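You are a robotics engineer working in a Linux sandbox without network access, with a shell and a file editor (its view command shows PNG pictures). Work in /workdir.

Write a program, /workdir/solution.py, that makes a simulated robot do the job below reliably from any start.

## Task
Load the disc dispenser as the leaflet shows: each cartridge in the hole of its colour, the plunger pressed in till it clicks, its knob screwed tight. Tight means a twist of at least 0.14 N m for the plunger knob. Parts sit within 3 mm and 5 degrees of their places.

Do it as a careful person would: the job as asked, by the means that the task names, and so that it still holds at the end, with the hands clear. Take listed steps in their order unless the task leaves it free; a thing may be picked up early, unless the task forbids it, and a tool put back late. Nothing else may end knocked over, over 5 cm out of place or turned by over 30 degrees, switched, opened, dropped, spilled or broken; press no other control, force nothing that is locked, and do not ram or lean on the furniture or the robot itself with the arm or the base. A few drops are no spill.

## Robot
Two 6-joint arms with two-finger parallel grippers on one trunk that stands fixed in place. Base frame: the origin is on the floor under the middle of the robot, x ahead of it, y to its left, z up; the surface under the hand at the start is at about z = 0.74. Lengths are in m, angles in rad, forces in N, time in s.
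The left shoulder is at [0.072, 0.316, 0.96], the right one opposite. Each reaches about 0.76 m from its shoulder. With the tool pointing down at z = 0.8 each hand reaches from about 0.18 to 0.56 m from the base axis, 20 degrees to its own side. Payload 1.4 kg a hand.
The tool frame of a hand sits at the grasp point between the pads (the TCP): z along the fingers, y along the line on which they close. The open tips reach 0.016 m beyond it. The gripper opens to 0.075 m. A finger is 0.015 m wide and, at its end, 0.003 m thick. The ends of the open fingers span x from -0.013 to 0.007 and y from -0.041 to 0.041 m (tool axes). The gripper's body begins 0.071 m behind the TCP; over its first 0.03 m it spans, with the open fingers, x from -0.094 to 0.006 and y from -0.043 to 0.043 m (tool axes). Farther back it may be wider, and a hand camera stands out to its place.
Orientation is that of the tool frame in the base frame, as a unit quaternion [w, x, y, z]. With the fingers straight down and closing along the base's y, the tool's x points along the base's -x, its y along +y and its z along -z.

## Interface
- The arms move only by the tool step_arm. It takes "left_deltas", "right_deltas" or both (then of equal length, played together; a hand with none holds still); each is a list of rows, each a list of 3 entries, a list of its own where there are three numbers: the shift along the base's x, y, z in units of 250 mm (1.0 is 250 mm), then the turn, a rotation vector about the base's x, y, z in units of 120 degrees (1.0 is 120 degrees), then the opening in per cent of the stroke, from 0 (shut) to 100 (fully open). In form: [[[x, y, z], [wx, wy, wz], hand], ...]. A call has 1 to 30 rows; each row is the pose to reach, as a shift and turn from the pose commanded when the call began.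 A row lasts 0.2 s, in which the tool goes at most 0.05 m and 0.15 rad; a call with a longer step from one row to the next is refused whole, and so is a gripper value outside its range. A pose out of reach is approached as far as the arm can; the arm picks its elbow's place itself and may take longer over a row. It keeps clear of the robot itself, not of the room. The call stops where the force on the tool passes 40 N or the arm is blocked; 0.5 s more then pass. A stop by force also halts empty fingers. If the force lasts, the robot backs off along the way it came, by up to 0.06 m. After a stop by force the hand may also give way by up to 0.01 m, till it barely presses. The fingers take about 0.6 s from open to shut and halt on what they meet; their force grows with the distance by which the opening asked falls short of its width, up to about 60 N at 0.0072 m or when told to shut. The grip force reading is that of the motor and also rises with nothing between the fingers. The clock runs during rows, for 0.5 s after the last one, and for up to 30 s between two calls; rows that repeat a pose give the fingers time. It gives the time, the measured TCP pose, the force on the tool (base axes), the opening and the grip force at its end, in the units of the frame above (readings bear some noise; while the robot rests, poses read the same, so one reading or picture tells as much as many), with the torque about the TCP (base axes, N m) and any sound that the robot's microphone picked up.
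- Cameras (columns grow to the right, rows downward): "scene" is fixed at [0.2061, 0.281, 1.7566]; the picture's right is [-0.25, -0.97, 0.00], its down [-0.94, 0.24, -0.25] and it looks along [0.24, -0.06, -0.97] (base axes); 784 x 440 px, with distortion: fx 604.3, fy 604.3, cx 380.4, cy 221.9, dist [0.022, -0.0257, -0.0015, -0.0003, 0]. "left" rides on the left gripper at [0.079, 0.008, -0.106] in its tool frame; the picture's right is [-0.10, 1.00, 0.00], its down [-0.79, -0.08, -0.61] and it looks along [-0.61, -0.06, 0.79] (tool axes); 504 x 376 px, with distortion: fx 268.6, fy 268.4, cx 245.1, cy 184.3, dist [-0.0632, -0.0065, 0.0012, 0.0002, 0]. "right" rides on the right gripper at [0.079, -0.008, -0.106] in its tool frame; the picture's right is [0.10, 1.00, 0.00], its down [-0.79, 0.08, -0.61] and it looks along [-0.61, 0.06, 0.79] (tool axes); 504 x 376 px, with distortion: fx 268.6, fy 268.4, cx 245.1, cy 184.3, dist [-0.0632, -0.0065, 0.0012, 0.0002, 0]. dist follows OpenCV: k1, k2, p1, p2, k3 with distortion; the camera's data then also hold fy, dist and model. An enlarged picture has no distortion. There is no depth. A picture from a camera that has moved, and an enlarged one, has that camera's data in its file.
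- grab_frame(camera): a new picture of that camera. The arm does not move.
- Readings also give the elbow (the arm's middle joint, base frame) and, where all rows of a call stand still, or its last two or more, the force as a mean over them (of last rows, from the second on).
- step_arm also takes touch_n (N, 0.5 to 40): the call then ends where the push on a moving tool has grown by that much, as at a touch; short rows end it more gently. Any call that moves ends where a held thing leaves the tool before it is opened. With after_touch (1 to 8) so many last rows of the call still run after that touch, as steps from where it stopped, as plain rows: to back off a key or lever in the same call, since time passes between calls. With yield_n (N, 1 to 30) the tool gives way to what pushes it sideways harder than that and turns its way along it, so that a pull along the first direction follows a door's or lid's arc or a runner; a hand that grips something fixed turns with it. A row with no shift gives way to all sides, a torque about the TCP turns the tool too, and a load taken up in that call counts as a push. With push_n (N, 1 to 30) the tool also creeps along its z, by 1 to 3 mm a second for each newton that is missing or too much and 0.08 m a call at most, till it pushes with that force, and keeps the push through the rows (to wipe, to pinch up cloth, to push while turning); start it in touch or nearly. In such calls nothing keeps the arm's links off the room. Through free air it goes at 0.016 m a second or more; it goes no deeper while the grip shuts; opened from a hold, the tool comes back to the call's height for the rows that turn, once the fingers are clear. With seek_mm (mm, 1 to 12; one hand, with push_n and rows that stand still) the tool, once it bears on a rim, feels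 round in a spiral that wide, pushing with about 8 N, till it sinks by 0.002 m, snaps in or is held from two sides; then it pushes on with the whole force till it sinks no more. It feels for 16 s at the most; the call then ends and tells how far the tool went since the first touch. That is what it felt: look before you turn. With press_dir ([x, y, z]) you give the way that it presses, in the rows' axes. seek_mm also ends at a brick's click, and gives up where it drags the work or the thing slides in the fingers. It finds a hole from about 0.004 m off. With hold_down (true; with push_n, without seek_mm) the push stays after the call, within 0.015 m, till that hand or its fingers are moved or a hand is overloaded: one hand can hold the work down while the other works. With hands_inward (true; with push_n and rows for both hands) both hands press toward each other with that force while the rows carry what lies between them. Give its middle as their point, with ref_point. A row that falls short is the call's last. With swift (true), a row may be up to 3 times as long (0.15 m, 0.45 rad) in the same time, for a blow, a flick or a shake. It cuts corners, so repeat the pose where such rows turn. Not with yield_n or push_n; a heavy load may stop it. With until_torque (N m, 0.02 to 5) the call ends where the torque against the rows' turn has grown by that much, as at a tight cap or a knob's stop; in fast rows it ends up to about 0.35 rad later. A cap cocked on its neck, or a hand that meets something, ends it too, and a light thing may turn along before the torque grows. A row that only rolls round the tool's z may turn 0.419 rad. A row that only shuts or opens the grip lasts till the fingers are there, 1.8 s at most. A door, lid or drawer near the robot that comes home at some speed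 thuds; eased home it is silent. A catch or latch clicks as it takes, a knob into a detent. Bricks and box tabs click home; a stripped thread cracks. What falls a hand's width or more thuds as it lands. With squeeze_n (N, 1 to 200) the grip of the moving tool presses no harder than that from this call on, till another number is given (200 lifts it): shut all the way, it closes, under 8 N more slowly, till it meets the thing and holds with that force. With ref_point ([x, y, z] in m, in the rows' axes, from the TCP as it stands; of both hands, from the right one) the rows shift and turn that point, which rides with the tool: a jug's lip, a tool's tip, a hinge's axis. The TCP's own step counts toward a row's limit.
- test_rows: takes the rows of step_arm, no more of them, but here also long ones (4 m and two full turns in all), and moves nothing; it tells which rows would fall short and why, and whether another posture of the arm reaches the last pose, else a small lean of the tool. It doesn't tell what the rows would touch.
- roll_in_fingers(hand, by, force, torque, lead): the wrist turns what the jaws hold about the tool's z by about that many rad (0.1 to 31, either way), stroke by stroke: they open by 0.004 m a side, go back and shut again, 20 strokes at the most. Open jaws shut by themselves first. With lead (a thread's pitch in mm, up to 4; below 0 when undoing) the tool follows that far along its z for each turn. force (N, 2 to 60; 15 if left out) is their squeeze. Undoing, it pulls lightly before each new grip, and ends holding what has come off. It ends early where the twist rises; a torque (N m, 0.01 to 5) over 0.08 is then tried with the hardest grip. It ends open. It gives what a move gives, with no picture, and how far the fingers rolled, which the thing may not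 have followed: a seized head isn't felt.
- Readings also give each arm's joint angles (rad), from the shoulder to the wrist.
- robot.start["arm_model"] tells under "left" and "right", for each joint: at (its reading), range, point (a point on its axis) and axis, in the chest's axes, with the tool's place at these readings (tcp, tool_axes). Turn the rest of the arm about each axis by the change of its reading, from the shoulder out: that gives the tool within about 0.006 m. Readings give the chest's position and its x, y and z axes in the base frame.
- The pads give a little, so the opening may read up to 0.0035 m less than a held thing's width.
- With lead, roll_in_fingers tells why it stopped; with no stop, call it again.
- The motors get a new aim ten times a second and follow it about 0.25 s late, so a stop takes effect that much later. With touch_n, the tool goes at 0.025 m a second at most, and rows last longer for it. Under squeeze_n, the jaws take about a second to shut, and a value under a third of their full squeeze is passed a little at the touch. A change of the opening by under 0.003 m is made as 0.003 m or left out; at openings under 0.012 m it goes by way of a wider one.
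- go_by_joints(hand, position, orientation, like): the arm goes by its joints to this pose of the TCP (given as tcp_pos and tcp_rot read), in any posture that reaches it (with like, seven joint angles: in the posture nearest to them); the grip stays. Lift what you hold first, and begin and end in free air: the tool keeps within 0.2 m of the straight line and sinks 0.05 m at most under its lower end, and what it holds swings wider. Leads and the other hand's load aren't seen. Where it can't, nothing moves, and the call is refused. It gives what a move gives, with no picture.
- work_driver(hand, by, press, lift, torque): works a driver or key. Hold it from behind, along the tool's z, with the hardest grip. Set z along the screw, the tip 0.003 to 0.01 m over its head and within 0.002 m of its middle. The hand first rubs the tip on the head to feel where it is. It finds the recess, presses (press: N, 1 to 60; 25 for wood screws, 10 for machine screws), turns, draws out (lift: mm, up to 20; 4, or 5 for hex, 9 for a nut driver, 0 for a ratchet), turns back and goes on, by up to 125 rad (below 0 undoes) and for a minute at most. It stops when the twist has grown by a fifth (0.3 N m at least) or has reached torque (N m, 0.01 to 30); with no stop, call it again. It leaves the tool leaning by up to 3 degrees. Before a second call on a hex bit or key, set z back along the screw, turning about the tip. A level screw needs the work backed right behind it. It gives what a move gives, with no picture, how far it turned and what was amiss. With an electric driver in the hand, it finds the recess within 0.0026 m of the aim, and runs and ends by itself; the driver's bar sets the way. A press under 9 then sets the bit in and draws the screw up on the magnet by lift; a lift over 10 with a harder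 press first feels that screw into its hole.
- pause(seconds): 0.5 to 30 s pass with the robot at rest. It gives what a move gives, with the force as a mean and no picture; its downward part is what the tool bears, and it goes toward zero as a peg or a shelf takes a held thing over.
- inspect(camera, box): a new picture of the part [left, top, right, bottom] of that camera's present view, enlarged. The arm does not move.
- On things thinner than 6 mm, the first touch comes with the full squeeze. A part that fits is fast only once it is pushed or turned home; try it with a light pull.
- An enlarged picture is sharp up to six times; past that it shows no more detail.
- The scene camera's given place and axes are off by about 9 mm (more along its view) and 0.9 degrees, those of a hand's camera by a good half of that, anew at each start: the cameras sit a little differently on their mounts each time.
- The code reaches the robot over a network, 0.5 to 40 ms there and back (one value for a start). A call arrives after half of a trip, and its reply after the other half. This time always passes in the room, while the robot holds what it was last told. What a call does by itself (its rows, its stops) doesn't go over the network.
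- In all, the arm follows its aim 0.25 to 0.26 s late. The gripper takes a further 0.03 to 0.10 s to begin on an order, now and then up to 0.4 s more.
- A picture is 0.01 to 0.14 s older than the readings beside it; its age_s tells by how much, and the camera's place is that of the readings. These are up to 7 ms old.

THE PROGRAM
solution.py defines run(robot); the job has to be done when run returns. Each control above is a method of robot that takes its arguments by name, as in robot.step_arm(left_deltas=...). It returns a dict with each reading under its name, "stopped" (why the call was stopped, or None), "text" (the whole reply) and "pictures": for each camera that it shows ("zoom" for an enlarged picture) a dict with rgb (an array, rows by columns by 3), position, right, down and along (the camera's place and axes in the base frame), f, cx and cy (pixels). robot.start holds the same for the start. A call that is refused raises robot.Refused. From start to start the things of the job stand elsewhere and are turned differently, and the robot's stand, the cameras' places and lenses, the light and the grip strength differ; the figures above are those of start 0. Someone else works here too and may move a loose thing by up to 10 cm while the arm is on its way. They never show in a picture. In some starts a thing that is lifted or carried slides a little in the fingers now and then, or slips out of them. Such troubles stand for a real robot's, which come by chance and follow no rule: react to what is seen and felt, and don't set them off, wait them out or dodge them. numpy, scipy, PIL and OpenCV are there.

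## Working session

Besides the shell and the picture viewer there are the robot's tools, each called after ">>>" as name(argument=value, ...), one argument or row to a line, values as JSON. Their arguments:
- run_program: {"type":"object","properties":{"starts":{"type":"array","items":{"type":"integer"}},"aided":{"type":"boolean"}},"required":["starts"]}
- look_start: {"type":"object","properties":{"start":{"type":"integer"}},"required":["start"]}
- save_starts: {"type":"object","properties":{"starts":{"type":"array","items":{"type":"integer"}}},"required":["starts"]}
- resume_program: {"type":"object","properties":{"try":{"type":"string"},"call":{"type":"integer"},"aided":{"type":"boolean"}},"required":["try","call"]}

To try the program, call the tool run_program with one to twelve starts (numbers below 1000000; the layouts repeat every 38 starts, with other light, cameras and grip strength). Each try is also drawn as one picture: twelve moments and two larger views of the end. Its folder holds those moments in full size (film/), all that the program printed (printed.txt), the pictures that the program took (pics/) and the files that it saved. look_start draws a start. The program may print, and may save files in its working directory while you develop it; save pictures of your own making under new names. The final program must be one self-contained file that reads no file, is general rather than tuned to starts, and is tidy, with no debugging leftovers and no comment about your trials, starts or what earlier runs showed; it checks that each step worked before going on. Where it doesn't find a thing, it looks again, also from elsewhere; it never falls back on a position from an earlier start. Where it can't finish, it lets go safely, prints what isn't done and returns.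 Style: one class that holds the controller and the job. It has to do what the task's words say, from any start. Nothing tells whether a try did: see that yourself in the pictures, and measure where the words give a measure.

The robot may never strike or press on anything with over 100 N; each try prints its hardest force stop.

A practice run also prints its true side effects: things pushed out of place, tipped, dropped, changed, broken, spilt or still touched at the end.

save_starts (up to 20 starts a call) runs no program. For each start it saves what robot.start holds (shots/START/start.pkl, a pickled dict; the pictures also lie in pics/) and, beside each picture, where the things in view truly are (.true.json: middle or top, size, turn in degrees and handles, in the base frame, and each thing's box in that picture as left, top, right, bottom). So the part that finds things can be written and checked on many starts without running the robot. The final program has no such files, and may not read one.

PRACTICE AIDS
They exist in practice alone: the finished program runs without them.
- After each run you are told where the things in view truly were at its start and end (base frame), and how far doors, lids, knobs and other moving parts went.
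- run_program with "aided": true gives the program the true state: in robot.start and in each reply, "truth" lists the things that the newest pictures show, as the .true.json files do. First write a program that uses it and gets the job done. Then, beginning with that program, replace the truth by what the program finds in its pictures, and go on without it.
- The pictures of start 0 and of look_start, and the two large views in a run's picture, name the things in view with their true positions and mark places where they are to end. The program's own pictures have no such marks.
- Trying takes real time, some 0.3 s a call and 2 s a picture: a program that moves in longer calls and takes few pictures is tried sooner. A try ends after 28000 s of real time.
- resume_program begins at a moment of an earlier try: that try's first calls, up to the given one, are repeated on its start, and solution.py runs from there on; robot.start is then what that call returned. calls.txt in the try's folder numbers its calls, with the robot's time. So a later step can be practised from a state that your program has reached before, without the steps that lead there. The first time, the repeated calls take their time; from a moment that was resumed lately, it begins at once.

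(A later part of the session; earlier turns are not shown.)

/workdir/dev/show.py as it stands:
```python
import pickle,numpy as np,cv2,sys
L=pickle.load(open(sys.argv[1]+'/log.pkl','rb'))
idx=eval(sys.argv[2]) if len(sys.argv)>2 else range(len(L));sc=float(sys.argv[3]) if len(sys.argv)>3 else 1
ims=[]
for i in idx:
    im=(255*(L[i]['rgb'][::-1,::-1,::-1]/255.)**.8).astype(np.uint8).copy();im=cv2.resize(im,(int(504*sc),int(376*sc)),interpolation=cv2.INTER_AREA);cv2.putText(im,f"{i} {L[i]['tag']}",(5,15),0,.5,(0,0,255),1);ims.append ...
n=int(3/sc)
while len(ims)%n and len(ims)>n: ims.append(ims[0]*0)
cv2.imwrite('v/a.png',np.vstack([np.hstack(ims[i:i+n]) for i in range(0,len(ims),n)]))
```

>>> run_program(
  starts=[33],
  aided=true,
)

```text
start 33: the program crashed; ended at 64 s after 55 calls; force stops 0; side effects: none; picture: runs/012_start33/film.png
truly, at the start (base frame, m): dispenser body middle [0.431, 0.005, 0.782], turned -162.0 degrees; disc cartridge middle [0.482, 0.187, 0.787], turned -98.0 degrees; disc cartridge middle [0.443, 0.237, 0.787], turned -98.0 degrees; disc cartridge middle [0.476, 0.142, 0.787], turned -98.0 degrees; disc cartridge middle [0.431, 0.148, 0.787], turned -98.0 degrees; disc cartridge middle [0.488, 0.231, 0.787], turned -98.0 degrees; disc cartridge middle [0.437, 0.192, 0.787], turned -98.0 degrees; dispenser plunger middle [0.432, -0.171, 0.803], turned -70.0 degrees; plunger knob middle [0.612, -0.255, 0.755], turned -44.0 degrees; plunger block middle [0.432, -0.171, 0.76], turned -70.0 degrees; cartridge block middle [0.46, 0.189, 0.757], turned -98.0 degrees
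truly, at the end (base frame, m): dispenser body middle [0.431, 0.005, 0.782], turned -162.0 degrees; disc cartridge middle [0.482, 0.187, 0.787], turned -98.0 degrees; disc cartridge middle [0.443, 0.237, 0.787], turned -98.0 degrees; disc cartridge middle [0.435, 0.02, 0.831], turned -128.0 degrees; disc cartridge middle [0.431, 0.148, 0.787], turned -98.0 degrees; disc cartridge middle [0.488, 0.231, 0.787], turned -98.0 degrees; disc cartridge middle [0.437, 0.192, 0.787], turned -98.0 degrees; dispenser plunger middle [0.432, -0.171, 0.803], turned -70.0 degrees; plunger knob middle [0.612, -0.255, 0.755], turned -44.0 degrees; cartridge block middle [0.46, 0.189, 0.757], turned -98.0 degrees; plunger block middle [0.432, -0.171, 0.76], turned -70.0 degrees; leaflet middle [0.767, 0.023, 0.873], turned -92.0 degrees
103.9] lean [21.9 -7.7]
over 0.34 top [-41.2  -2.9  44.5] tip [ 16.4  -3.4 105.6] lean [ 0.2 -0.2] body 0.47 [0.4336 0.0027 0.8255] [-0.1  0. ] tip-hole [-1.2  0.8 48.3]
over 0.30 top [-41.7  -2.6  44.5] tip [ 17.5  -3.5 104.1] lean [ 2.  -1.2] body 0.89 [0.4327 0.0035 0.8248] [ 0.1 -0. ] tip-hole [-2.6  1.7 10.3]
over 0.36 top [-41.3  -3.8  43.9] tip [ 17.6  -2.  103.8] lean [-0.6 -1.7] body 0.97 [0.4323 0.0025 0.8251] [-0.  0.] tip-hole [0.4 1.4 4.3]
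trim 0.34 top [-41.4  -3.   44.4] tip [ 16.9  -3.2 104.9] lean [-0.4  0.1] body 0.92 [0.4323 0.0019 0.8261] [-0.   0.2] tip-hole [ 1.2 -1.9  5. ]
trim 0.34 top [-41.6  -2.7  44.4] tip [ 17.4  -3.4 104.1] lean [ 0.6 -0.4] body 0.97 [0.433 0.003 0.826] [-0.1  0.1] tip-hole [-0.6  0.5  3.8]
trim 0.33 top [-41.   -2.1  43.6] tip [ 17.2  -4.1 104.1] lean [0.5 0.7] body 0.97 [0.4327 0.0032 0.8258] [-0.   0.1] tip-hole [-0.6 -0.3  4.2]
trim 0.35 top [-41.7  -3.3  44.7] tip [ 17.   -2.8 104.8] lean [-0.2 -0.9] body 0.97 [0.4327 0.0032 0.8257] [-0.   0.1] tip-hole [1.  0.7 3.9]
trim 0.31 top [-41.4  -2.5  44.1] tip [ 17.5  -3.5 103.9] lean [ 0.8 -0.2] body 0.97 [0.4336 0.0025 0.8267] [-0.1  0.3] tip-hole [-1.7  0.9  3.5]
in 0.33 top [-41.6  -2.8  44.5] tip [ 17.3  -3.5 104.4] lean [ 0.3 -0.4] body 0.97 [0.4331 0.0035 0.8253] [-0.1  0.1] tip-hole [ 2.3 -1.  -6. ]
[0.9, 0.0, 1.7]
in 0.36 top [-41.7  -3.5  44.5] tip [ 17.5  -2.6 104. ] lean [-0.4 -1.1] body 0.93 [0.4326 0.0033 0.8252] [-0.   0.1] tip-hole [  2.5  -0.1 -20.6]
[0.9, -0.8, 2.5]
in 0.38 top [-41.5  -3.3  44.3] tip [ 17.2  -2.9 104.4] lean [-3.2  2.7] body 0.96 [0.4331 0.0045 0.8251] [0.1 0.1] tip-hole [ 16.5 -13.9 -18.5]
[-2.6, 1.9, 4.9]
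right_elbow: [0.081, -0.3152, 1.224]
left joints allow a turn about the tool's z of: [2.094, -2.094]
chest position: [-0.0, 0.0, 0.9599]
chest axes: [[1.0, 0.0, 0.0], [0.0, 1.0, 0.0], [0.0, 0.0, 1.0]]
Traceback (most recent call last):
  File "solution.py", line 504, in run
    x.grip(h, .024); print(x.state['text'][-200:]); see('free', True)
                                                    ~~~^^^^^^^^^^^^^^
  File "solution.py", line 482, in see
    c, cR, q = fit_outline(pic, c, cR, outline, np.diag([1 / .005] * 3 + [1 / .1, 1 / .1, 100]))
    ^^^^^^^^
TypeError: cannot unpack non-iterable NoneType object
```

```bash
cd /workdir; cut -c1-200 runs/012_start33/printed.txt | grep -v chest | head -75; python3 dev/show.py runs/012_start33 "[0,2,3,5,7,9]"
```

```text
view [ 0.381 -0.015  0.92 ] 1.0 [  74.6    2.4 -110.2] [-0.3 -0.  -0.1]
view [0.415 0.005 0.923] 1.0 [  74.6    2.4 -110.1] [-0.3 -0.  -0.1]
view [0.317 0.09  0.945] 1.0 None None
view [0.424 0.019 0.923] 1.0 [  74.6    2.4 -110.1] [-0.3 -0.  -0.1]
view [0.425 0.063 0.92 ] 1.0 [  74.6    2.4 -110.2] [-0.3 -0.  -0.1]
cal left [-0.  -0.2  0.6 -0.7  0.1 -2.5] [ 0.3  0.2 -0.1] [ 0.47 -0.28  0.03] res 2.0 0.68
see 0.81 0.68 [0.4797 0.1428 0.8266] [-0.  -0.2] off [10.5  2.3 47.8]
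see 0.80 0.71 [0.4788 0.1414 0.8263] [ 0.2 -0.1] off [ 8.7 -1.5 24.1]
see 0.58 0.29 [0.4769 0.1419 0.8234] [-5.2  3. ] off [-0.8 -0.3  0. ]
see 0.64 0.36 [0.4781 0.1409 0.8281] [-0.3  0.1] off [-3.2 -0.9 -4.3]
width 0.0129 24.0
held 0.25 top [-39.5  -3.3  41.7] tip [ 15.9  -2.8 104.8] lean [19.3 -7.7]
lifted 0.28 top [-41.   -2.5  43.4] tip [ 17.3  -3.4 103.9] lean [21.9 -7.7]
over 0.34 top [-41.2  -2.9  44.5] tip [ 16.4  -3.4 105.6] lean [ 0.2 -0.2] body 0.47 [0.4336 0.0027 0.8255] [-0.1  0. ] tip-hole [-1.2  0.8 48.3]
over 0.30 top [-41.7  -2.6  44.5] tip [ 17.5  -3.5 104.1] lean [ 2.  -1.2] body 0.89 [0.4327 0.0035 0.8248] [ 0.1 -0. ] tip-hole [-2.6  1.7 10.3]
over 0.36 top [-41.3  -3.8  43.9] tip [ 17.6  -2.  103.8] lean [-0.6 -1.7] body 0.97 [0.4323 0.0025 0.8251] [-0.  0.] tip-hole [0.4 1.4 4.3]
trim 0.34 top [-41.4  -3.   44.4] tip [ 16.9  -3.2 104.9] lean [-0.4  0.1] body 0.92 [0.4323 0.0019 0.8261] [-0.   0.2] tip-hole [ 1.2 -1.9  5. ]
trim 0.34 top [-41.6  -2.7  44.4] tip [ 17.4  -3.4 104.1] lean [ 0.6 -0.4] body 0.97 [0.433 0.003 0.826] [-0.1  0.1] tip-hole [-0.6  0.5  3.8]
trim 0.33 top [-41.   -2.1  43.6] tip [ 17.2  -4.1 104.1] lean [0.5 0.7] body 0.97 [0.4327 0.0032 0.8258] [-0.   0.1] tip-hole [-0.6 -0.3  4.2]
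trim 0.35 top [-41.7  -3.3  44.7] tip [ 17.   -2.8 104.8] lean [-0.2 -0.9] body 0.97 [0.4327 0.0032 0.8257] [-0.   0.1] tip-hole [1.  0.7 3.9]
trim 0.31 top [-41.4  -2.5  44.1] tip [ 17.5  -3.5 103.9] lean [ 0.8 -0.2] body 0.97 [0.4336 0.0025 0.8267] [-0.1  0.3] tip-hole [-1.7  0.9  3.5]
in 0.33 top [-41.6  -2.8  44.5] tip [ 17.3  -3.5 104.4] lean [ 0.3 -0.4] body 0.97 [0.4331 0.0035 0.8253] [-0.1  0.1] tip-hole [ 2.3 -1.  -6. ]
[0.9, 0.0, 1.7]
in 0.36 top [-41.7  -3.5  44.5] tip [ 17.5  -2.6 104. ] lean [-0.4 -1.1] body 0.93 [0.4326 0.0033 0.8252] [-0.   0.1] tip-hole [  2.5  -0.1 -20.6]
[0.9, -0.8, 2.5]
in 0.38 top [-41.5  -3.3  44.3] tip [ 17.2  -2.9 104.4] lean [-3.2  2.7] body 0.96 [0.4331 0.0045 0.8251] [0.1 0.1] tip-hole [ 16.5 -13.9 -18.5]
[-2.6, 1.9, 4.9]
right_elbow: [0.081, -0.3152, 1.224]
left joints allow a turn about the tool's z of: [2.094, -2.094]
Traceback (most recent call last):
  File "solution.py", line 504, in run
    x.grip(h, .024); print(x.state['text'][-200:]); see('free', True)
                                                    ~~~^^^^^^^^^^^^^^
  File "solution.py", line 482, in see
    c, cR, q = fit_outline(pic, c, cR, outline, np.diag([1 / .005] * 3 + [1 / .1, 1 / .1, 100]))
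    ^^^^^^^^
TypeError: cannot unpack non-iterable NoneType object
```

View /workdir/v/a.png

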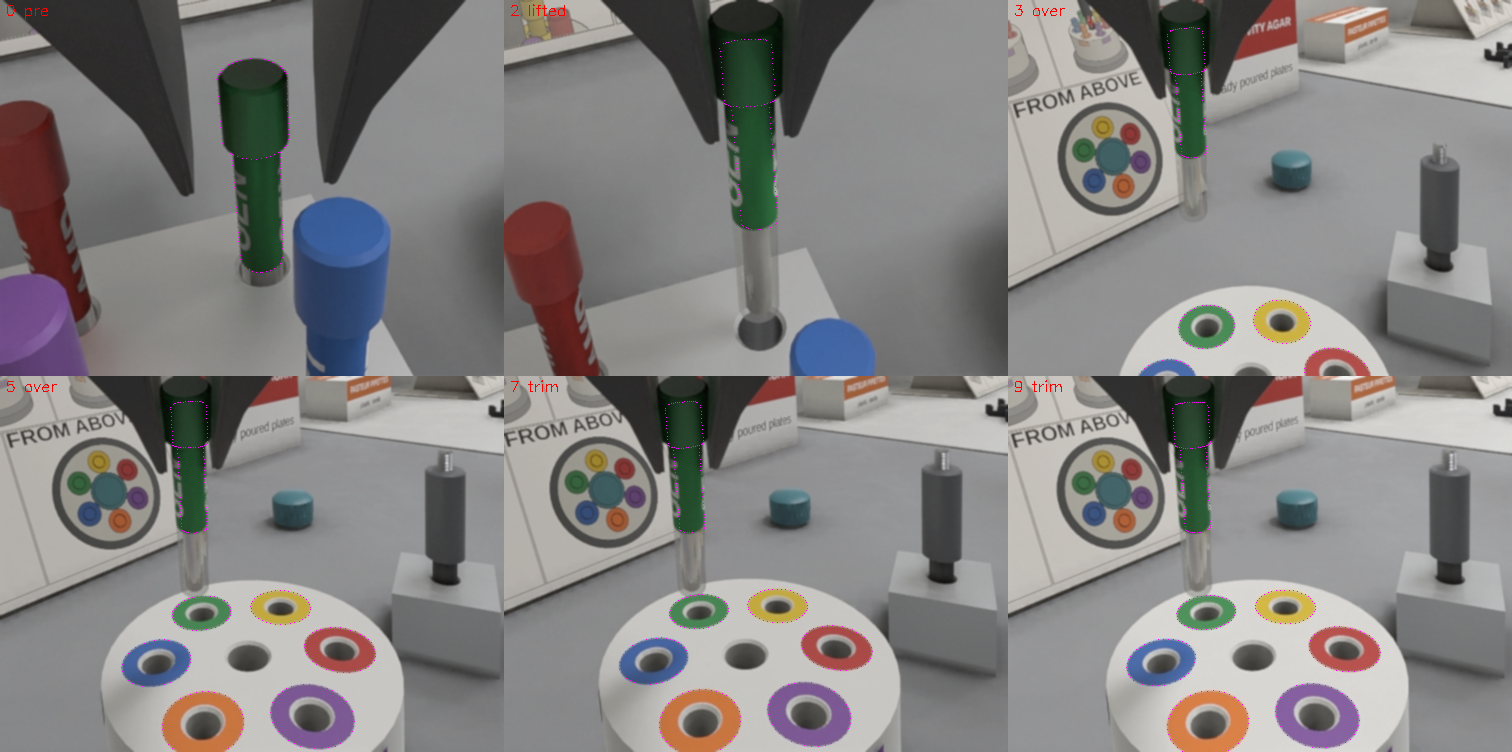

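```bash
cd /workdir; ls; ls dev runs; wc -l dev/*.py; cat dev/core.py
```

```text
dev
pics
runs
shots
solution.py
start0
v
dev:
a3.pkl
a3.py
a3b.py
base.py
core.py
core2.py
devtools.py
e1.py
e2.py
e3.py
e4.py
e5.py
e6.py
hues.py
kin0.py
rect.py
sheet.py
show.py
tips.py
vis0.py

runs:
002_start1
004_start1
004_start13
005_start2
006_start2
007_start2
007_start7
008_start2
008_start3
008_start33
009_start2
009_start29
010_start33
011_start33
012_start33
   14 dev/a3.py
   27 dev/a3b.py
   86 dev/base.py
  101 dev/core.py
  329 dev/core2.py
   26 dev/devtools.py
   18 dev/e1.py
   19 dev/e2.py
   20 dev/e3.py
   13 dev/e4.py
   23 dev/e5.py
   51 dev/e6.py
   16 dev/hues.py
   27 dev/kin0.py
   20 dev/rect.py
   17 dev/sheet.py
    9 dev/show.py
   20 dev/tips.py
   53 dev/vis0.py
  889 total
import cv2
import numpy as np
from scipy.optimize import least_squares
from scipy.spatial.transform import Rotation

UP = np.array([0.0, 0.0, 1.0])
DOWN = np.diag([-1.0, 1.0, -1.0])
SIDE = {"left": 1, "right": -1}
STROKE = 0.075
TABLE, TOP = 0.740, 0.825
HUES = {"red": 0, "orange": 21, "yellow": 47, "green": 135, "teal": 189, "blue": 219, "purple": 276}
LABEL = {name: i for i, name in enumerate(HUES)}
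RINGS = ["red", "yellow", "green", "blue", "orange", "purple"]
JOINT_LOW = np.array([-2.0, -1.2, 0.42, -1.47, -1.42, -1.98])
JOINT_HIGH = np.array([2.0, 1.95, 2.9, 1.47, 1.42, 1.98])


def turn(vector):
    return Rotation.from_rotvec(vector).as_matrix()


def rotvec(matrix):
    return Rotation.from_matrix(matrix).as_rotvec()


def about(axis, angle):
    c, s = np.cos(angle), np.sin(angle)
    i, j = (axis + 1) % 3, (axis + 2) % 3
    matrix = np.eye(3)
    matrix[i, i], matrix[i, j], matrix[j, i], matrix[j, j] = c, -s, s, c
    return matrix


def attitude(yaw, pitch):
    return about(2, yaw) @ about(1, -pitch) @ DOWN


def shoulder(hand):
    return np.array([0.06, 0.3 * SIDE[hand], 0.96])


def forward(hand, q):
    plane, hang = about(2, q[0]), about(1, q[1] + q[2] + q[3] - np.pi)
    wrist = (np.array([0.02, 0, 0]) + about(1, q[1]) @ [0, 0, 0.264]
             + about(1, q[1] + q[2] - np.pi / 2) @ [0.245, 0, 0.06] + hang @ [0, 0, -0.074])
    R = plane @ hang @ about(0, q[4]) @ about(2, q[5]) @ DOWN
    return shoulder(hand) + plane @ wrist + R @ [0.044, 0, 0.1663], R


def inverse(hand, p, R):
    wrist = p - R @ [0.044, 0, 0.1663] - shoulder(hand)
    yaw = np.arctan2(wrist[1], wrist[0])
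    M = about(2, -yaw) @ R @ DOWN
    hang, lean, roll = np.arctan2(M[0, 2], M[2, 2]), -np.arcsin(M[1, 2]), np.arctan2(M[1, 0], M[1, 1])
    r, z = np.hypot(*wrist[:2]) - 0.02 + 0.074 * np.sin(hang), wrist[2] + 0.074 * np.cos(hang)
    upper, fore = 0.264, np.hypot(0.245, 0.06)
    bend = np.arccos(np.clip((r * r + z * z - upper ** 2 - fore ** 2) / (2 * upper * fore), -1, 1))
    lift = np.arctan2(r, z) - np.arctan2(fore * np.sin(bend), upper + fore * np.cos(bend))
    elbow = bend + np.arctan2(0.06, 0.245)
    return np.array([yaw, lift, elbow, hang + np.pi - lift - elbow, lean, roll])


def jacobian(hand, q, point):
    """How a point that rides with the tool, and the tool's turn, follow each joint."""
    p, R = forward(hand, q)
    local = R.T @ (point - p)
    moved = [forward(hand, q + 1e-5 * e) for e in np.eye(6)]
    return np.array([np.r_[p1 + R1 @ local - point, rotvec(R1 @ R.T)] for p1, R1 in moved]).T / 1e-5


def project(pic, points):
    local = (np.asarray(points) - pic["p"]) @ pic["R"]
    return local[..., :2] / np.maximum(local[..., 2:], 1e-3) * pic["f"] + pic["centre"]


def ray(pic, uv):
    flat = (np.asarray(uv, float) - pic["centre"]) / pic["f"]
    return np.concatenate([flat, np.ones_like(flat[..., :1])], -1) @ pic["R"].T


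def classify(image):
    hsv = cv2.cvtColor(np.ascontiguousarray(image, np.float32), cv2.COLOR_RGB2HSV)
    apart = np.abs((np.arange(361)[:, None] - np.array(list(HUES.values())) + 180) % 360 - 180)
    table = np.where(apart.min(1) < 25, apart.argmin(1), -1)
    vivid = (hsv[..., 1] > 0.27) & (hsv[..., 1] * hsv[..., 2] > 16)
    return np.where(vivid, table[hsv[..., 0].astype(int)], -1)


def develop(raw, p, R):
    image = cv2.GaussianBlur(raw["rgb"].astype(np.float32), (0, 0), 0.7)
    pixels = image[::4, ::4].reshape(-1, 3)
    grey = pixels[(pixels.min(1) > 0.8 * pixels.max(1)) & (pixels.min(1) > 40)]
    if len(grey):
        image /= np.median(grey / grey.mean(1, keepdims=True), 0)
    return {"image": image, "label": classify(image), "p": p, "R": R, "f": raw["f"],
            "centre": np.array([raw["cx"], raw["cy"]])}


def sample(image, uv, outside=np.nan, how=cv2.INTER_LINEAR):
    uv = np.ascontiguousarray(uv, np.float32)
    return cv2.remap(image, uv, None, how, borderValue=(outside,) * 3)
```

```bash
cd /workdir; cat dev/core2.py
```

```text
def rim(radius, z, angles, centre=(0, 0)):
    """Points on a circle about the z axis, with their tangents and outward directions."""
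    out = np.c_[np.cos(angles), np.sin(angles), np.zeros(len(angles))]
    return np.hstack([out * radius + [*centre, z], np.cross(UP, out), out])


def hole_place(colour):
    angle = RINGS.index(colour) * np.pi / 3
    return 0.033 * np.array([np.cos(angle), np.sin(angle), 0])


def ring_outline(eye):
    angles = np.linspace(0, 2 * np.pi, 40, endpoint=False)
    return [(rim(0.0123, 0, angles, hole_place(colour)[:2]), colour + " on white") for colour in RINGS]


def profile_of(name):
    """Radius and height (mm, from the top) of a part's corners, with the look of the face that follows each."""
    if name == "plunger":
        return [(0, 0, "grey"), (3, 0, "grey"), (4, -1, "grey"), (4, -11, "grey"), (10, -11, "grey"), (11, -12, "grey"),
                (11, -65, "grey"), (10, -66, "grey"), (7, -66, "dark"), (7, -115, "dark"), (6, -116, "dark"), (0, -116, None)]
    if name == "knob":
        return [(0, 0, "teal"), (7, -0.5, "teal"), (14, -2.3, "teal"), (20.2, -6.5, "teal"), (20.2, -20, "teal"), (20, -27, "teal"),
                (19, -28, None), (0, -28, None)]
    return [(0, 0, name), (6, 0, name), (7, -1, name), (7, -16, None), (5.15, -16, name), (5.15, -51, None), (0, -51, None)]


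def solid_outline(profile, eye):
    """The silhouette of a turned part as seen from the eye, both in the part's own frame."""
    corners = np.array([corner[:2] for corner in profile]) / 1000
    runs = np.diff(corners, axis=0)
    normals = runs[:, ::-1] * [-1, 1] / np.linalg.norm(runs, axis=1, keepdims=True)
    bearing, away = np.arctan2(eye[1], eye[0]), np.hypot(eye[0], eye[1])
    limits = (normals * (corners[:-1] - [0, eye[2]])).sum(1)
    parts = []
    for i, (_, _, kind) in enumerate(profile[:-1]):
        if kind is None:
            continue
        if abs(limits[i]) < abs(normals[i, 0]) * away:
            count = int(np.linalg.norm(runs[i]) / 0.0015)
            for side in (-1, 1):
                angle = bearing + side * np.arccos(limits[i] / (normals[i, 0] * away))
                axes = np.array([[np.cos(angle), np.sin(angle), 0], UP])
                spots = corners[i] + (np.arange(count)[:, None] + 0.5) / max(count, 1) * runs[i]
                parts.append((np.hstack([spots @ axes, np.tile(np.r_[runs[i] @ axes, normals[i] @ axes], (count, 1))]), kind))
        if i + 1 < len(runs) and runs[i] @ normals[i + 1] > 0:
            angles = np.arange(0, 2 * np.pi, 0.001 / corners[i + 1, 0])
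            facing = normals[i:i + 2, :1] * away * np.cos(angles) > limits[i:i + 2, None]
            arc = rim(*corners[i + 1], bearing + angles[facing[0] != facing[1]])
            mean = normals[i] + normals[i + 1]
            arc[:, 6:] = arc[:, 6:] * mean[0] + UP * mean[1]
            parts.append((arc, kind))
    shown = []
    for part, kind in parts:
        sight = part[:, None, :3] + (eye - part[:, None, :3]) * np.linspace(0.004, 0.2, 30)[:, None]
        radius = np.interp(-sight[..., 2], -corners[:, 1], corners[:, 0], 0, 0)
        shown.append((part[(np.hypot(sight[..., 0], sight[..., 1]) > radius - 0.0002).all(1)], kind))
    return shown


def spot_upright(pic, colour, near, radius):
    cell = 0.001
    ticks = np.arange(-radius, radius, cell)
    grid = np.stack(np.broadcast_arrays(near[0] + ticks, near[1] + ticks[:, None], near[2]), -1)
    mask = (pic["label"] == LABEL[colour]).astype(np.float32)
    side = np.cross(UP, near - pic["p"]); side /= np.linalg.norm(side)
    above = np.cross(near - pic["p"], side); above /= np.linalg.norm(above)
    r, h = (0.02, 0.026) if colour == 'teal' else (0.007, 0.045)
    inside = [-UP * z + side * s for z in np.linspace(0.002, h, 6) for s in (-0.5 * r, 0.5 * r)]
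    outside = [-UP * z + side * s for z in np.linspace(0.002, h, 4) for s in (-1.5 * r, 1.5 * r)] + [above * (r + 0.002)] * 3
    cover = [np.mean([sample(mask, project(pic, grid + o), 0) for o in offsets], 0) for offsets in (inside, outside)]
    score = cv2.GaussianBlur(cover[0] - cover[1], (0, 0), 1.5)
    i = np.unravel_index(score.argmax(), score.shape)
    return score[i], grid[i]


def edge_offsets(pic, uv, normal, reach, kind):
    half = 3
    steps = np.arange(-reach - half - 1, reach + half + 2)
    profile = sample(pic["image"], uv[:, None] + steps[:, None] * normal[:, None])
    smooth = (profile[:, :-2] + profile[:, 1:-1] + profile[:, 2:]) / 3
    seen = np.isfinite(smooth[:, :-2 * half, 0] + smooth[:, 2 * half:, 0])
    inner, outer = np.nan_to_num(smooth[:, :-2 * half]), np.nan_to_num(smooth[:, 2 * half:])
    word = kind.split()[0]
    if word in LABEL:
        fits = (classify(inner) == LABEL[word]) & (classify(outer) != LABEL[word])
    else:
        fits = classify(inner) < 0
    if kind.endswith("white"):
        fits &= (classify(outer) < 0) & (outer.mean(-1) > inner.mean(-1))
    slope = np.nan_to_num(np.linalg.norm(profile[:, half + 2:-half] - profile[:, half:-half - 2], axis=-1))
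    slope *= fits & seen
    best, rows = slope.argmax(1), np.arange(len(uv))
    a, b = inner[rows, best], outer[rows, best]
    window = profile[rows[:, None], best[:, None] + 1 + np.arange(2 * half + 1)]
    share = ((window - b[:, None]) * (a - b)[:, None]).sum(-1) / (((a - b) ** 2).sum(-1)[:, None] + 1e-6)
    offset = best - reach + share.sum(1) - half - 0.5
    return np.where(slope[rows, best] > 8, offset, np.nan)


def fit_outline(pic, p, R, outline, slack, reaches=(0.004, 0.002, 0.001, 0.0006)):
    start_p, start_R = p, R
    scale = pic["f"] / ((p - pic["p"]) @ pic["R"][:, 2])
    for reach in reaches:
        parts = outline(R.T @ (pic["p"] - p))
        model = np.vstack([part for part, _ in parts])
        points = p + model[:, :3] @ R.T
        uv = project(pic, points)
        along = project(pic, points + 1e-4 * model[:, 3:6] @ R.T) - uv
        normal = along[:, ::-1] * [1, -1] / np.linalg.norm(along, axis=1, keepdims=True)
        normal *= np.sign(((project(pic, points + 1e-4 * model[:, 6:] @ R.T) - uv) * normal).sum(1))[:, None]
        kinds = np.repeat([kind for _, kind in parts], [len(part) for part, _ in parts])
        offset = np.zeros(len(uv))
        for kind in set(kinds):
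            these = kinds == kind
            offset[these] = edge_offsets(pic, uv[these], normal[these], max(2, int(reach * scale)), kind)
        found = np.isfinite(offset)
        if found.sum() < 12:
            return None
        moves = [e + 0 * points for e in np.eye(3)] + [np.cross(e, points - p) for e in np.eye(3)]
        J = np.array([((project(pic, points + 1e-5 * m) - uv) * normal).sum(1) / 1e-5 for m in moves]).T[found]
        drift = np.r_[start_p - p, rotvec(start_R @ R.T)]
        weight = np.ones(found.sum())
        for _ in range(6):
            step = np.linalg.lstsq(np.vstack([J * weight[:, None], slack]),
                                   np.r_[offset[found] * weight, slack @ drift], rcond=None)[0]
            miss = offset[found] - J @ step
            weight = 1 / np.sqrt(1 + (miss / (2 * np.median(np.abs(miss)) + 0.2)) ** 2)
        p, R = p + step[:3], turn(step[3:]) @ R
    return p, R, (np.abs(miss) < 1.2).sum() / len(uv)


def plan_view(pic, near, radius, height, cell):
    ticks = np.arange(-int(radius / cell), int(radius / cell) + 1) * cell
    grid = np.stack(np.broadcast_arrays(near[0] + ticks, near[1] + ticks[:, None], height), -1)
    return grid, sample(pic["label"].astype(np.float32), project(pic, grid), -1, cv2.INTER_NEAREST)


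def spot_body(pic, near, radius):
    cell = 0.002
    grid, label = plan_view(pic, near, radius + 0.05, TOP, cell)
    spread = np.hypot(*np.meshgrid(*[np.arange(-7, 8) * cell] * 2))
    kernel = ((spread < 0.013) & (spread > 0.007)).astype(np.float32)
    cover = [cv2.filter2D((label == LABEL[colour]).astype(np.float32), -1, kernel / kernel.sum()) for colour in RINGS]
    best = (0, None, None)
    for yaw in np.radians(np.arange(0, 360, 5)):
        shifts = [np.round(about(2, yaw) @ hole_place(colour) / cell).astype(int) for colour in RINGS]
        score = sum(np.roll(np.minimum(c, 0.6), (-s[1], -s[0]), (0, 1)) for c, s in zip(cover, shifts)) / 3.6
        i = np.unravel_index(score.argmax(), score.shape)
        if score[i] > best[0]:
            best = (score[i], grid[i], about(2, yaw))
    return best


def spot_tips(pic, expected):
    grey = pic["image"].mean(2)
    tips = []
    for u, v in expected.astype(int):
        left, top = max(u - 70, 0), max(v - 70, 0)
        window = grey[top:v + 80, left:u + 70]
        dark = window < (np.percentile(window[-30:], 10) + np.median(window[:30])) / 2
        _, parts = cv2.connectedComponents(dark.astype(np.uint8))
        rows, columns = np.nonzero(parts == 1 + np.bincount(parts[-1], minlength=2)[1:].argmax())
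        if not len(rows) or rows.min() == 0:
            return None
        tips.append([left + columns[rows < rows.min() + 4].mean(), top + rows.min() - 0.5])
    return np.array(tips)


class Loader:
    def __init__(self, robot):
        self.robot = robot
        self.state = dict(robot.start)
        self.aim, self.mount, self.offset, self.drag, self.bias, self.opening = {}, {}, {}, {}, {}, {}
        for hand in SIDE:
            self.aim[hand] = self.motors(hand)
            self.offset[hand], self.bias[hand] = np.zeros(6), np.zeros(6)
            self.drag[hand] = np.array([6, 22, 14, 12, 11, 12]) / 1000
            self.opening[hand] = STROKE
            p, R = self.tool(hand)
            raw = robot.start["pictures"][hand]
            axes = np.array([raw["right"], raw["down"], raw["along"]]).T
            self.mount[hand] = R.T @ (raw["position"] - p), turn(rotvec(R.T @ axes))
        self.lens = {name: dict(raw) for name, raw in robot.start["pictures"].items()}

    def motors(self, hand):
        j, side = self.state[hand + "_joint angles"], SIDE[hand]
        return np.array([-side * j[0], j[1], j[3], j[4], side * (j[5] - np.pi / 2), side * j[6]])

    def tool(self, hand):
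        return forward(hand, self.motors(hand) + self.offset[hand])

    def command(self, hand, aims, **options):
        rows = []
        for aim in aims:
            last = rows[-1] if rows else self.aim[hand]
            (p0, R0), (p1, R1) = forward(hand, last), forward(hand, aim)
            count = int(max(np.linalg.norm(p1 - p0) / 0.045, np.linalg.norm(rotvec(R1 @ R0.T)) / 0.135)) + 1
            rows += list(np.linspace(last, aim, count + 1)[1:])
        for chunk in np.array_split(rows, (len(rows) + 29) // 30):
            p0, R0 = forward(hand, self.aim[hand])
            deltas = [[((p - p0) / 0.25).tolist(), (rotvec(R @ R0.T) / np.radians(120)).tolist(),
                       float(100 * self.opening[hand] / STROKE)] for p, R in (forward(hand, q) for q in chunk)]
            reply = self.robot.step_arm(**{hand + "_deltas": deltas}, **options)
            self.state.update(reply)
            self.aim[hand] = chunk[-1]
            if reply["stopped"]:
                self.aim[hand] = self.motors(hand) + self.bias[hand]
                return False
        return True

    def drive(self, hand, path, learn=True, **options):
        path = np.vstack([self.motors(hand), path])
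        lead = np.clip(np.diff(path, axis=0) * (len(path) - 1) / 0.002, -1, 1)
        aims = path[1:] + self.bias[hand] + lead * self.drag[hand]
        first = path[0] + self.bias[hand] + 0.8 * lead[0] * self.drag[hand]
        rest = path[-1] + self.bias[hand] + 0.4 * lead[-1] * self.drag[hand]
        if not self.command(hand, [first, *aims, aims[-1], aims[-1], rest], **options):
            return False
        if learn:
            short = np.clip(path[-1] - self.motors(hand), -0.01, 0.01) * (np.abs(lead[-1]) == 1)
            self.bias[hand] += 0.2 * short
            self.drag[hand] = np.clip(self.drag[hand] + 0.2 * short * lead[-1], 0.002, 0.045)
        return True

    def move(self, hand, p, R=None, pace=0.03, **options):
        p0, R0 = self.tool(hand)
        swing = np.zeros(3) if R is None else rotvec(R @ R0.T)
        count = int(max(np.linalg.norm(p - p0) / pace, np.linalg.norm(swing) / 0.11)) + 2
        shares = np.linspace(0, 1, count + 1)[1:]
        shares = 0.5 * shares + 0.25 * (1 - np.cos(np.pi * shares))
        path = [inverse(hand, p0 + s * (p - p0), turn(s * swing) @ R0) - self.offset[hand] for s in shares]
        return self.drive(hand, path, **options)

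    def grip(self, hand, opening, force=None):
        self.opening[hand] = opening
        self.command(hand, [self.aim[hand]] * 3, **({"squeeze_n": force} if force else {}))
        return self.state[hand + "_width"]

    def camera(self, name):
        raw = self.lens[name]
        if name in SIDE:
            p, R = self.tool(name)
            p, R = p + R @ self.mount[name][0], R @ self.mount[name][1]
        else:
            p, R = raw["position"], np.array([raw["right"], raw["down"], raw["along"]]).T
        return {"p": p, "R": R, "f": raw["f"], "centre": np.array([raw["cx"], raw["cy"]])}

    def look(self, name, points, margin):
        camera = self.camera(name)
        points = np.atleast_2d(points)
        uv = project(camera, points)
        pad = margin * camera["f"] / np.maximum((points - camera["p"]) @ camera["R"][:, 2:], 0.05)
        size = np.array(self.lens[name]["rgb"].shape[1::-1])
        low = np.clip((uv - pad).min(0), 0, size - 40)
        high = np.clip((uv + pad).max(0), low + 40, size)
        raw = self.robot.inspect(camera=name, box=[int(v) for v in (*low, *high)])["pictures"]["zoom"]
        return develop(raw, camera["p"], camera["R"])

    def see_tips(self, hand):
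        p, R = self.tool(hand)
        gap = self.state[hand + "_width"] + 0.0031
        tips = np.array([[0.005, -gap / 2, 0.0158], [0.005, gap / 2, 0.0158]])
        pic = self.look(hand, p + tips @ R.T, 0.02)
        seen = spot_tips(pic, project(pic, p + tips @ R.T))
        if seen is None:
            return None
        rays = ray(pic, seen) @ R
        rays *= np.linalg.lstsq(np.c_[-rays[0], rays[1]], [0, gap, 0], rcond=None)[0][:, None]
        return (tips - rays).mean(0), (rays[1] - rays[0] - [0, gap, 0]) * 1000

    def see_body(self, hand, near, radius=0.03):
        pic = self.look(hand, near, 0.045 + radius)
        score, p, R = spot_body(pic, near, radius)
        if score < 0.3:
            return None
        return fit_outline(pic, p, R, ring_outline, np.diag([1 / 0.02] * 3 + [1 / 0.1] * 3))

    def fit_arm(self, hand, sightings):
        mount_p, mount_R = self.mount[hand]

        def bodies(x):
            for q, p, R in sightings:
                tool_p, tool_R = forward(hand, q + x[:6])
                camera_R = tool_R @ turn(x[9:]) @ mount_R
                yield tool_p + tool_R @ (mount_p + x[6:9]) + camera_R @ p, camera_R @ R

        def misses(x):
            found = list(bodies(x))
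            level = [[(p[2] - TOP) / 0.001, *(R[:2, 2] / 0.003)] for p, R in found]
            still = [[*((p1 - p0)[:2] / 0.0015), rotvec(R1 @ R0.T)[2] / 0.005]
                     for (p0, R0), (p1, R1) in zip(found, found[1:])]
            return np.r_[np.ravel(level), np.ravel(still), x[:6] / 0.03, x[6:9] / 0.001, x[9:] / 0.007]

        result = least_squares(misses, np.zeros(12), loss="soft_l1", x_scale=0.01)
        result = least_squares(misses, result.x, loss="cauchy", f_scale=2, x_scale=0.01)
        print('cal', hand, np.degrees(result.x[:6]).round(1), (result.x[6:9] * 1000).round(1), np.degrees(result.x[9:]).round(2), 'res', np.abs(result.fun[:-12]).max().round(1), np.std(result.fun[:-12]).round(2))
        self.offset[hand] = result.x[:6]
        self.mount[hand] = mount_p + result.x[6:9], turn(result.x[9:]) @ mount_R
        return list(bodies(result.x))[-1]

    def calibrate(self, hand, body):
        line = body - shoulder(hand)
        sightings, mounts = [], []
        for swing, pitch in ((0.9, 0.5), (0.45, 0.15), (0, 0.7), (-0.45, 0.15), (-0.9, 0.5)):
            for extra in np.arange(0, 0.8, 0.05):
                R = attitude(np.arctan2(line[1], line[0]) + swing * (1 - extra), pitch + extra * (0.8 - pitch) / 0.8)
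                sight = R @ about(1, 0.3) @ [-0.61, 0, 0.79]
                p = body - sight * max(0.22, 0.15 / -sight[2]) - R @ self.mount[hand][0]
                p[2] = max(p[2], 0.92)
                q = inverse(hand, p, R)
                if np.all((q > JOINT_LOW) & (q < JOINT_HIGH)):
                    break
            else:
                continue
            self.move(hand, p, R)
            seen = self.see_body(hand, body, 0.04)
            camera = self.camera(hand)
            tips = self.see_tips(hand)
            print('view', p.round(3), seen and round(seen[2], 2), tips and (tips[0] * 1000).round(1), tips and tips[1].round(1))
            if tips:
                mounts.append(tips[0])
            if seen and seen[2] > 0.4:
                body = np.r_[seen[0][:2], TOP]
                sightings.append((self.motors(hand), camera["R"].T @ (seen[0] - camera["p"]), camera["R"].T @ seen[1]))
        self.mount[hand] = np.median(mounts, 0), self.mount[hand][1]
        return self.fit_arm(hand, sightings)
```

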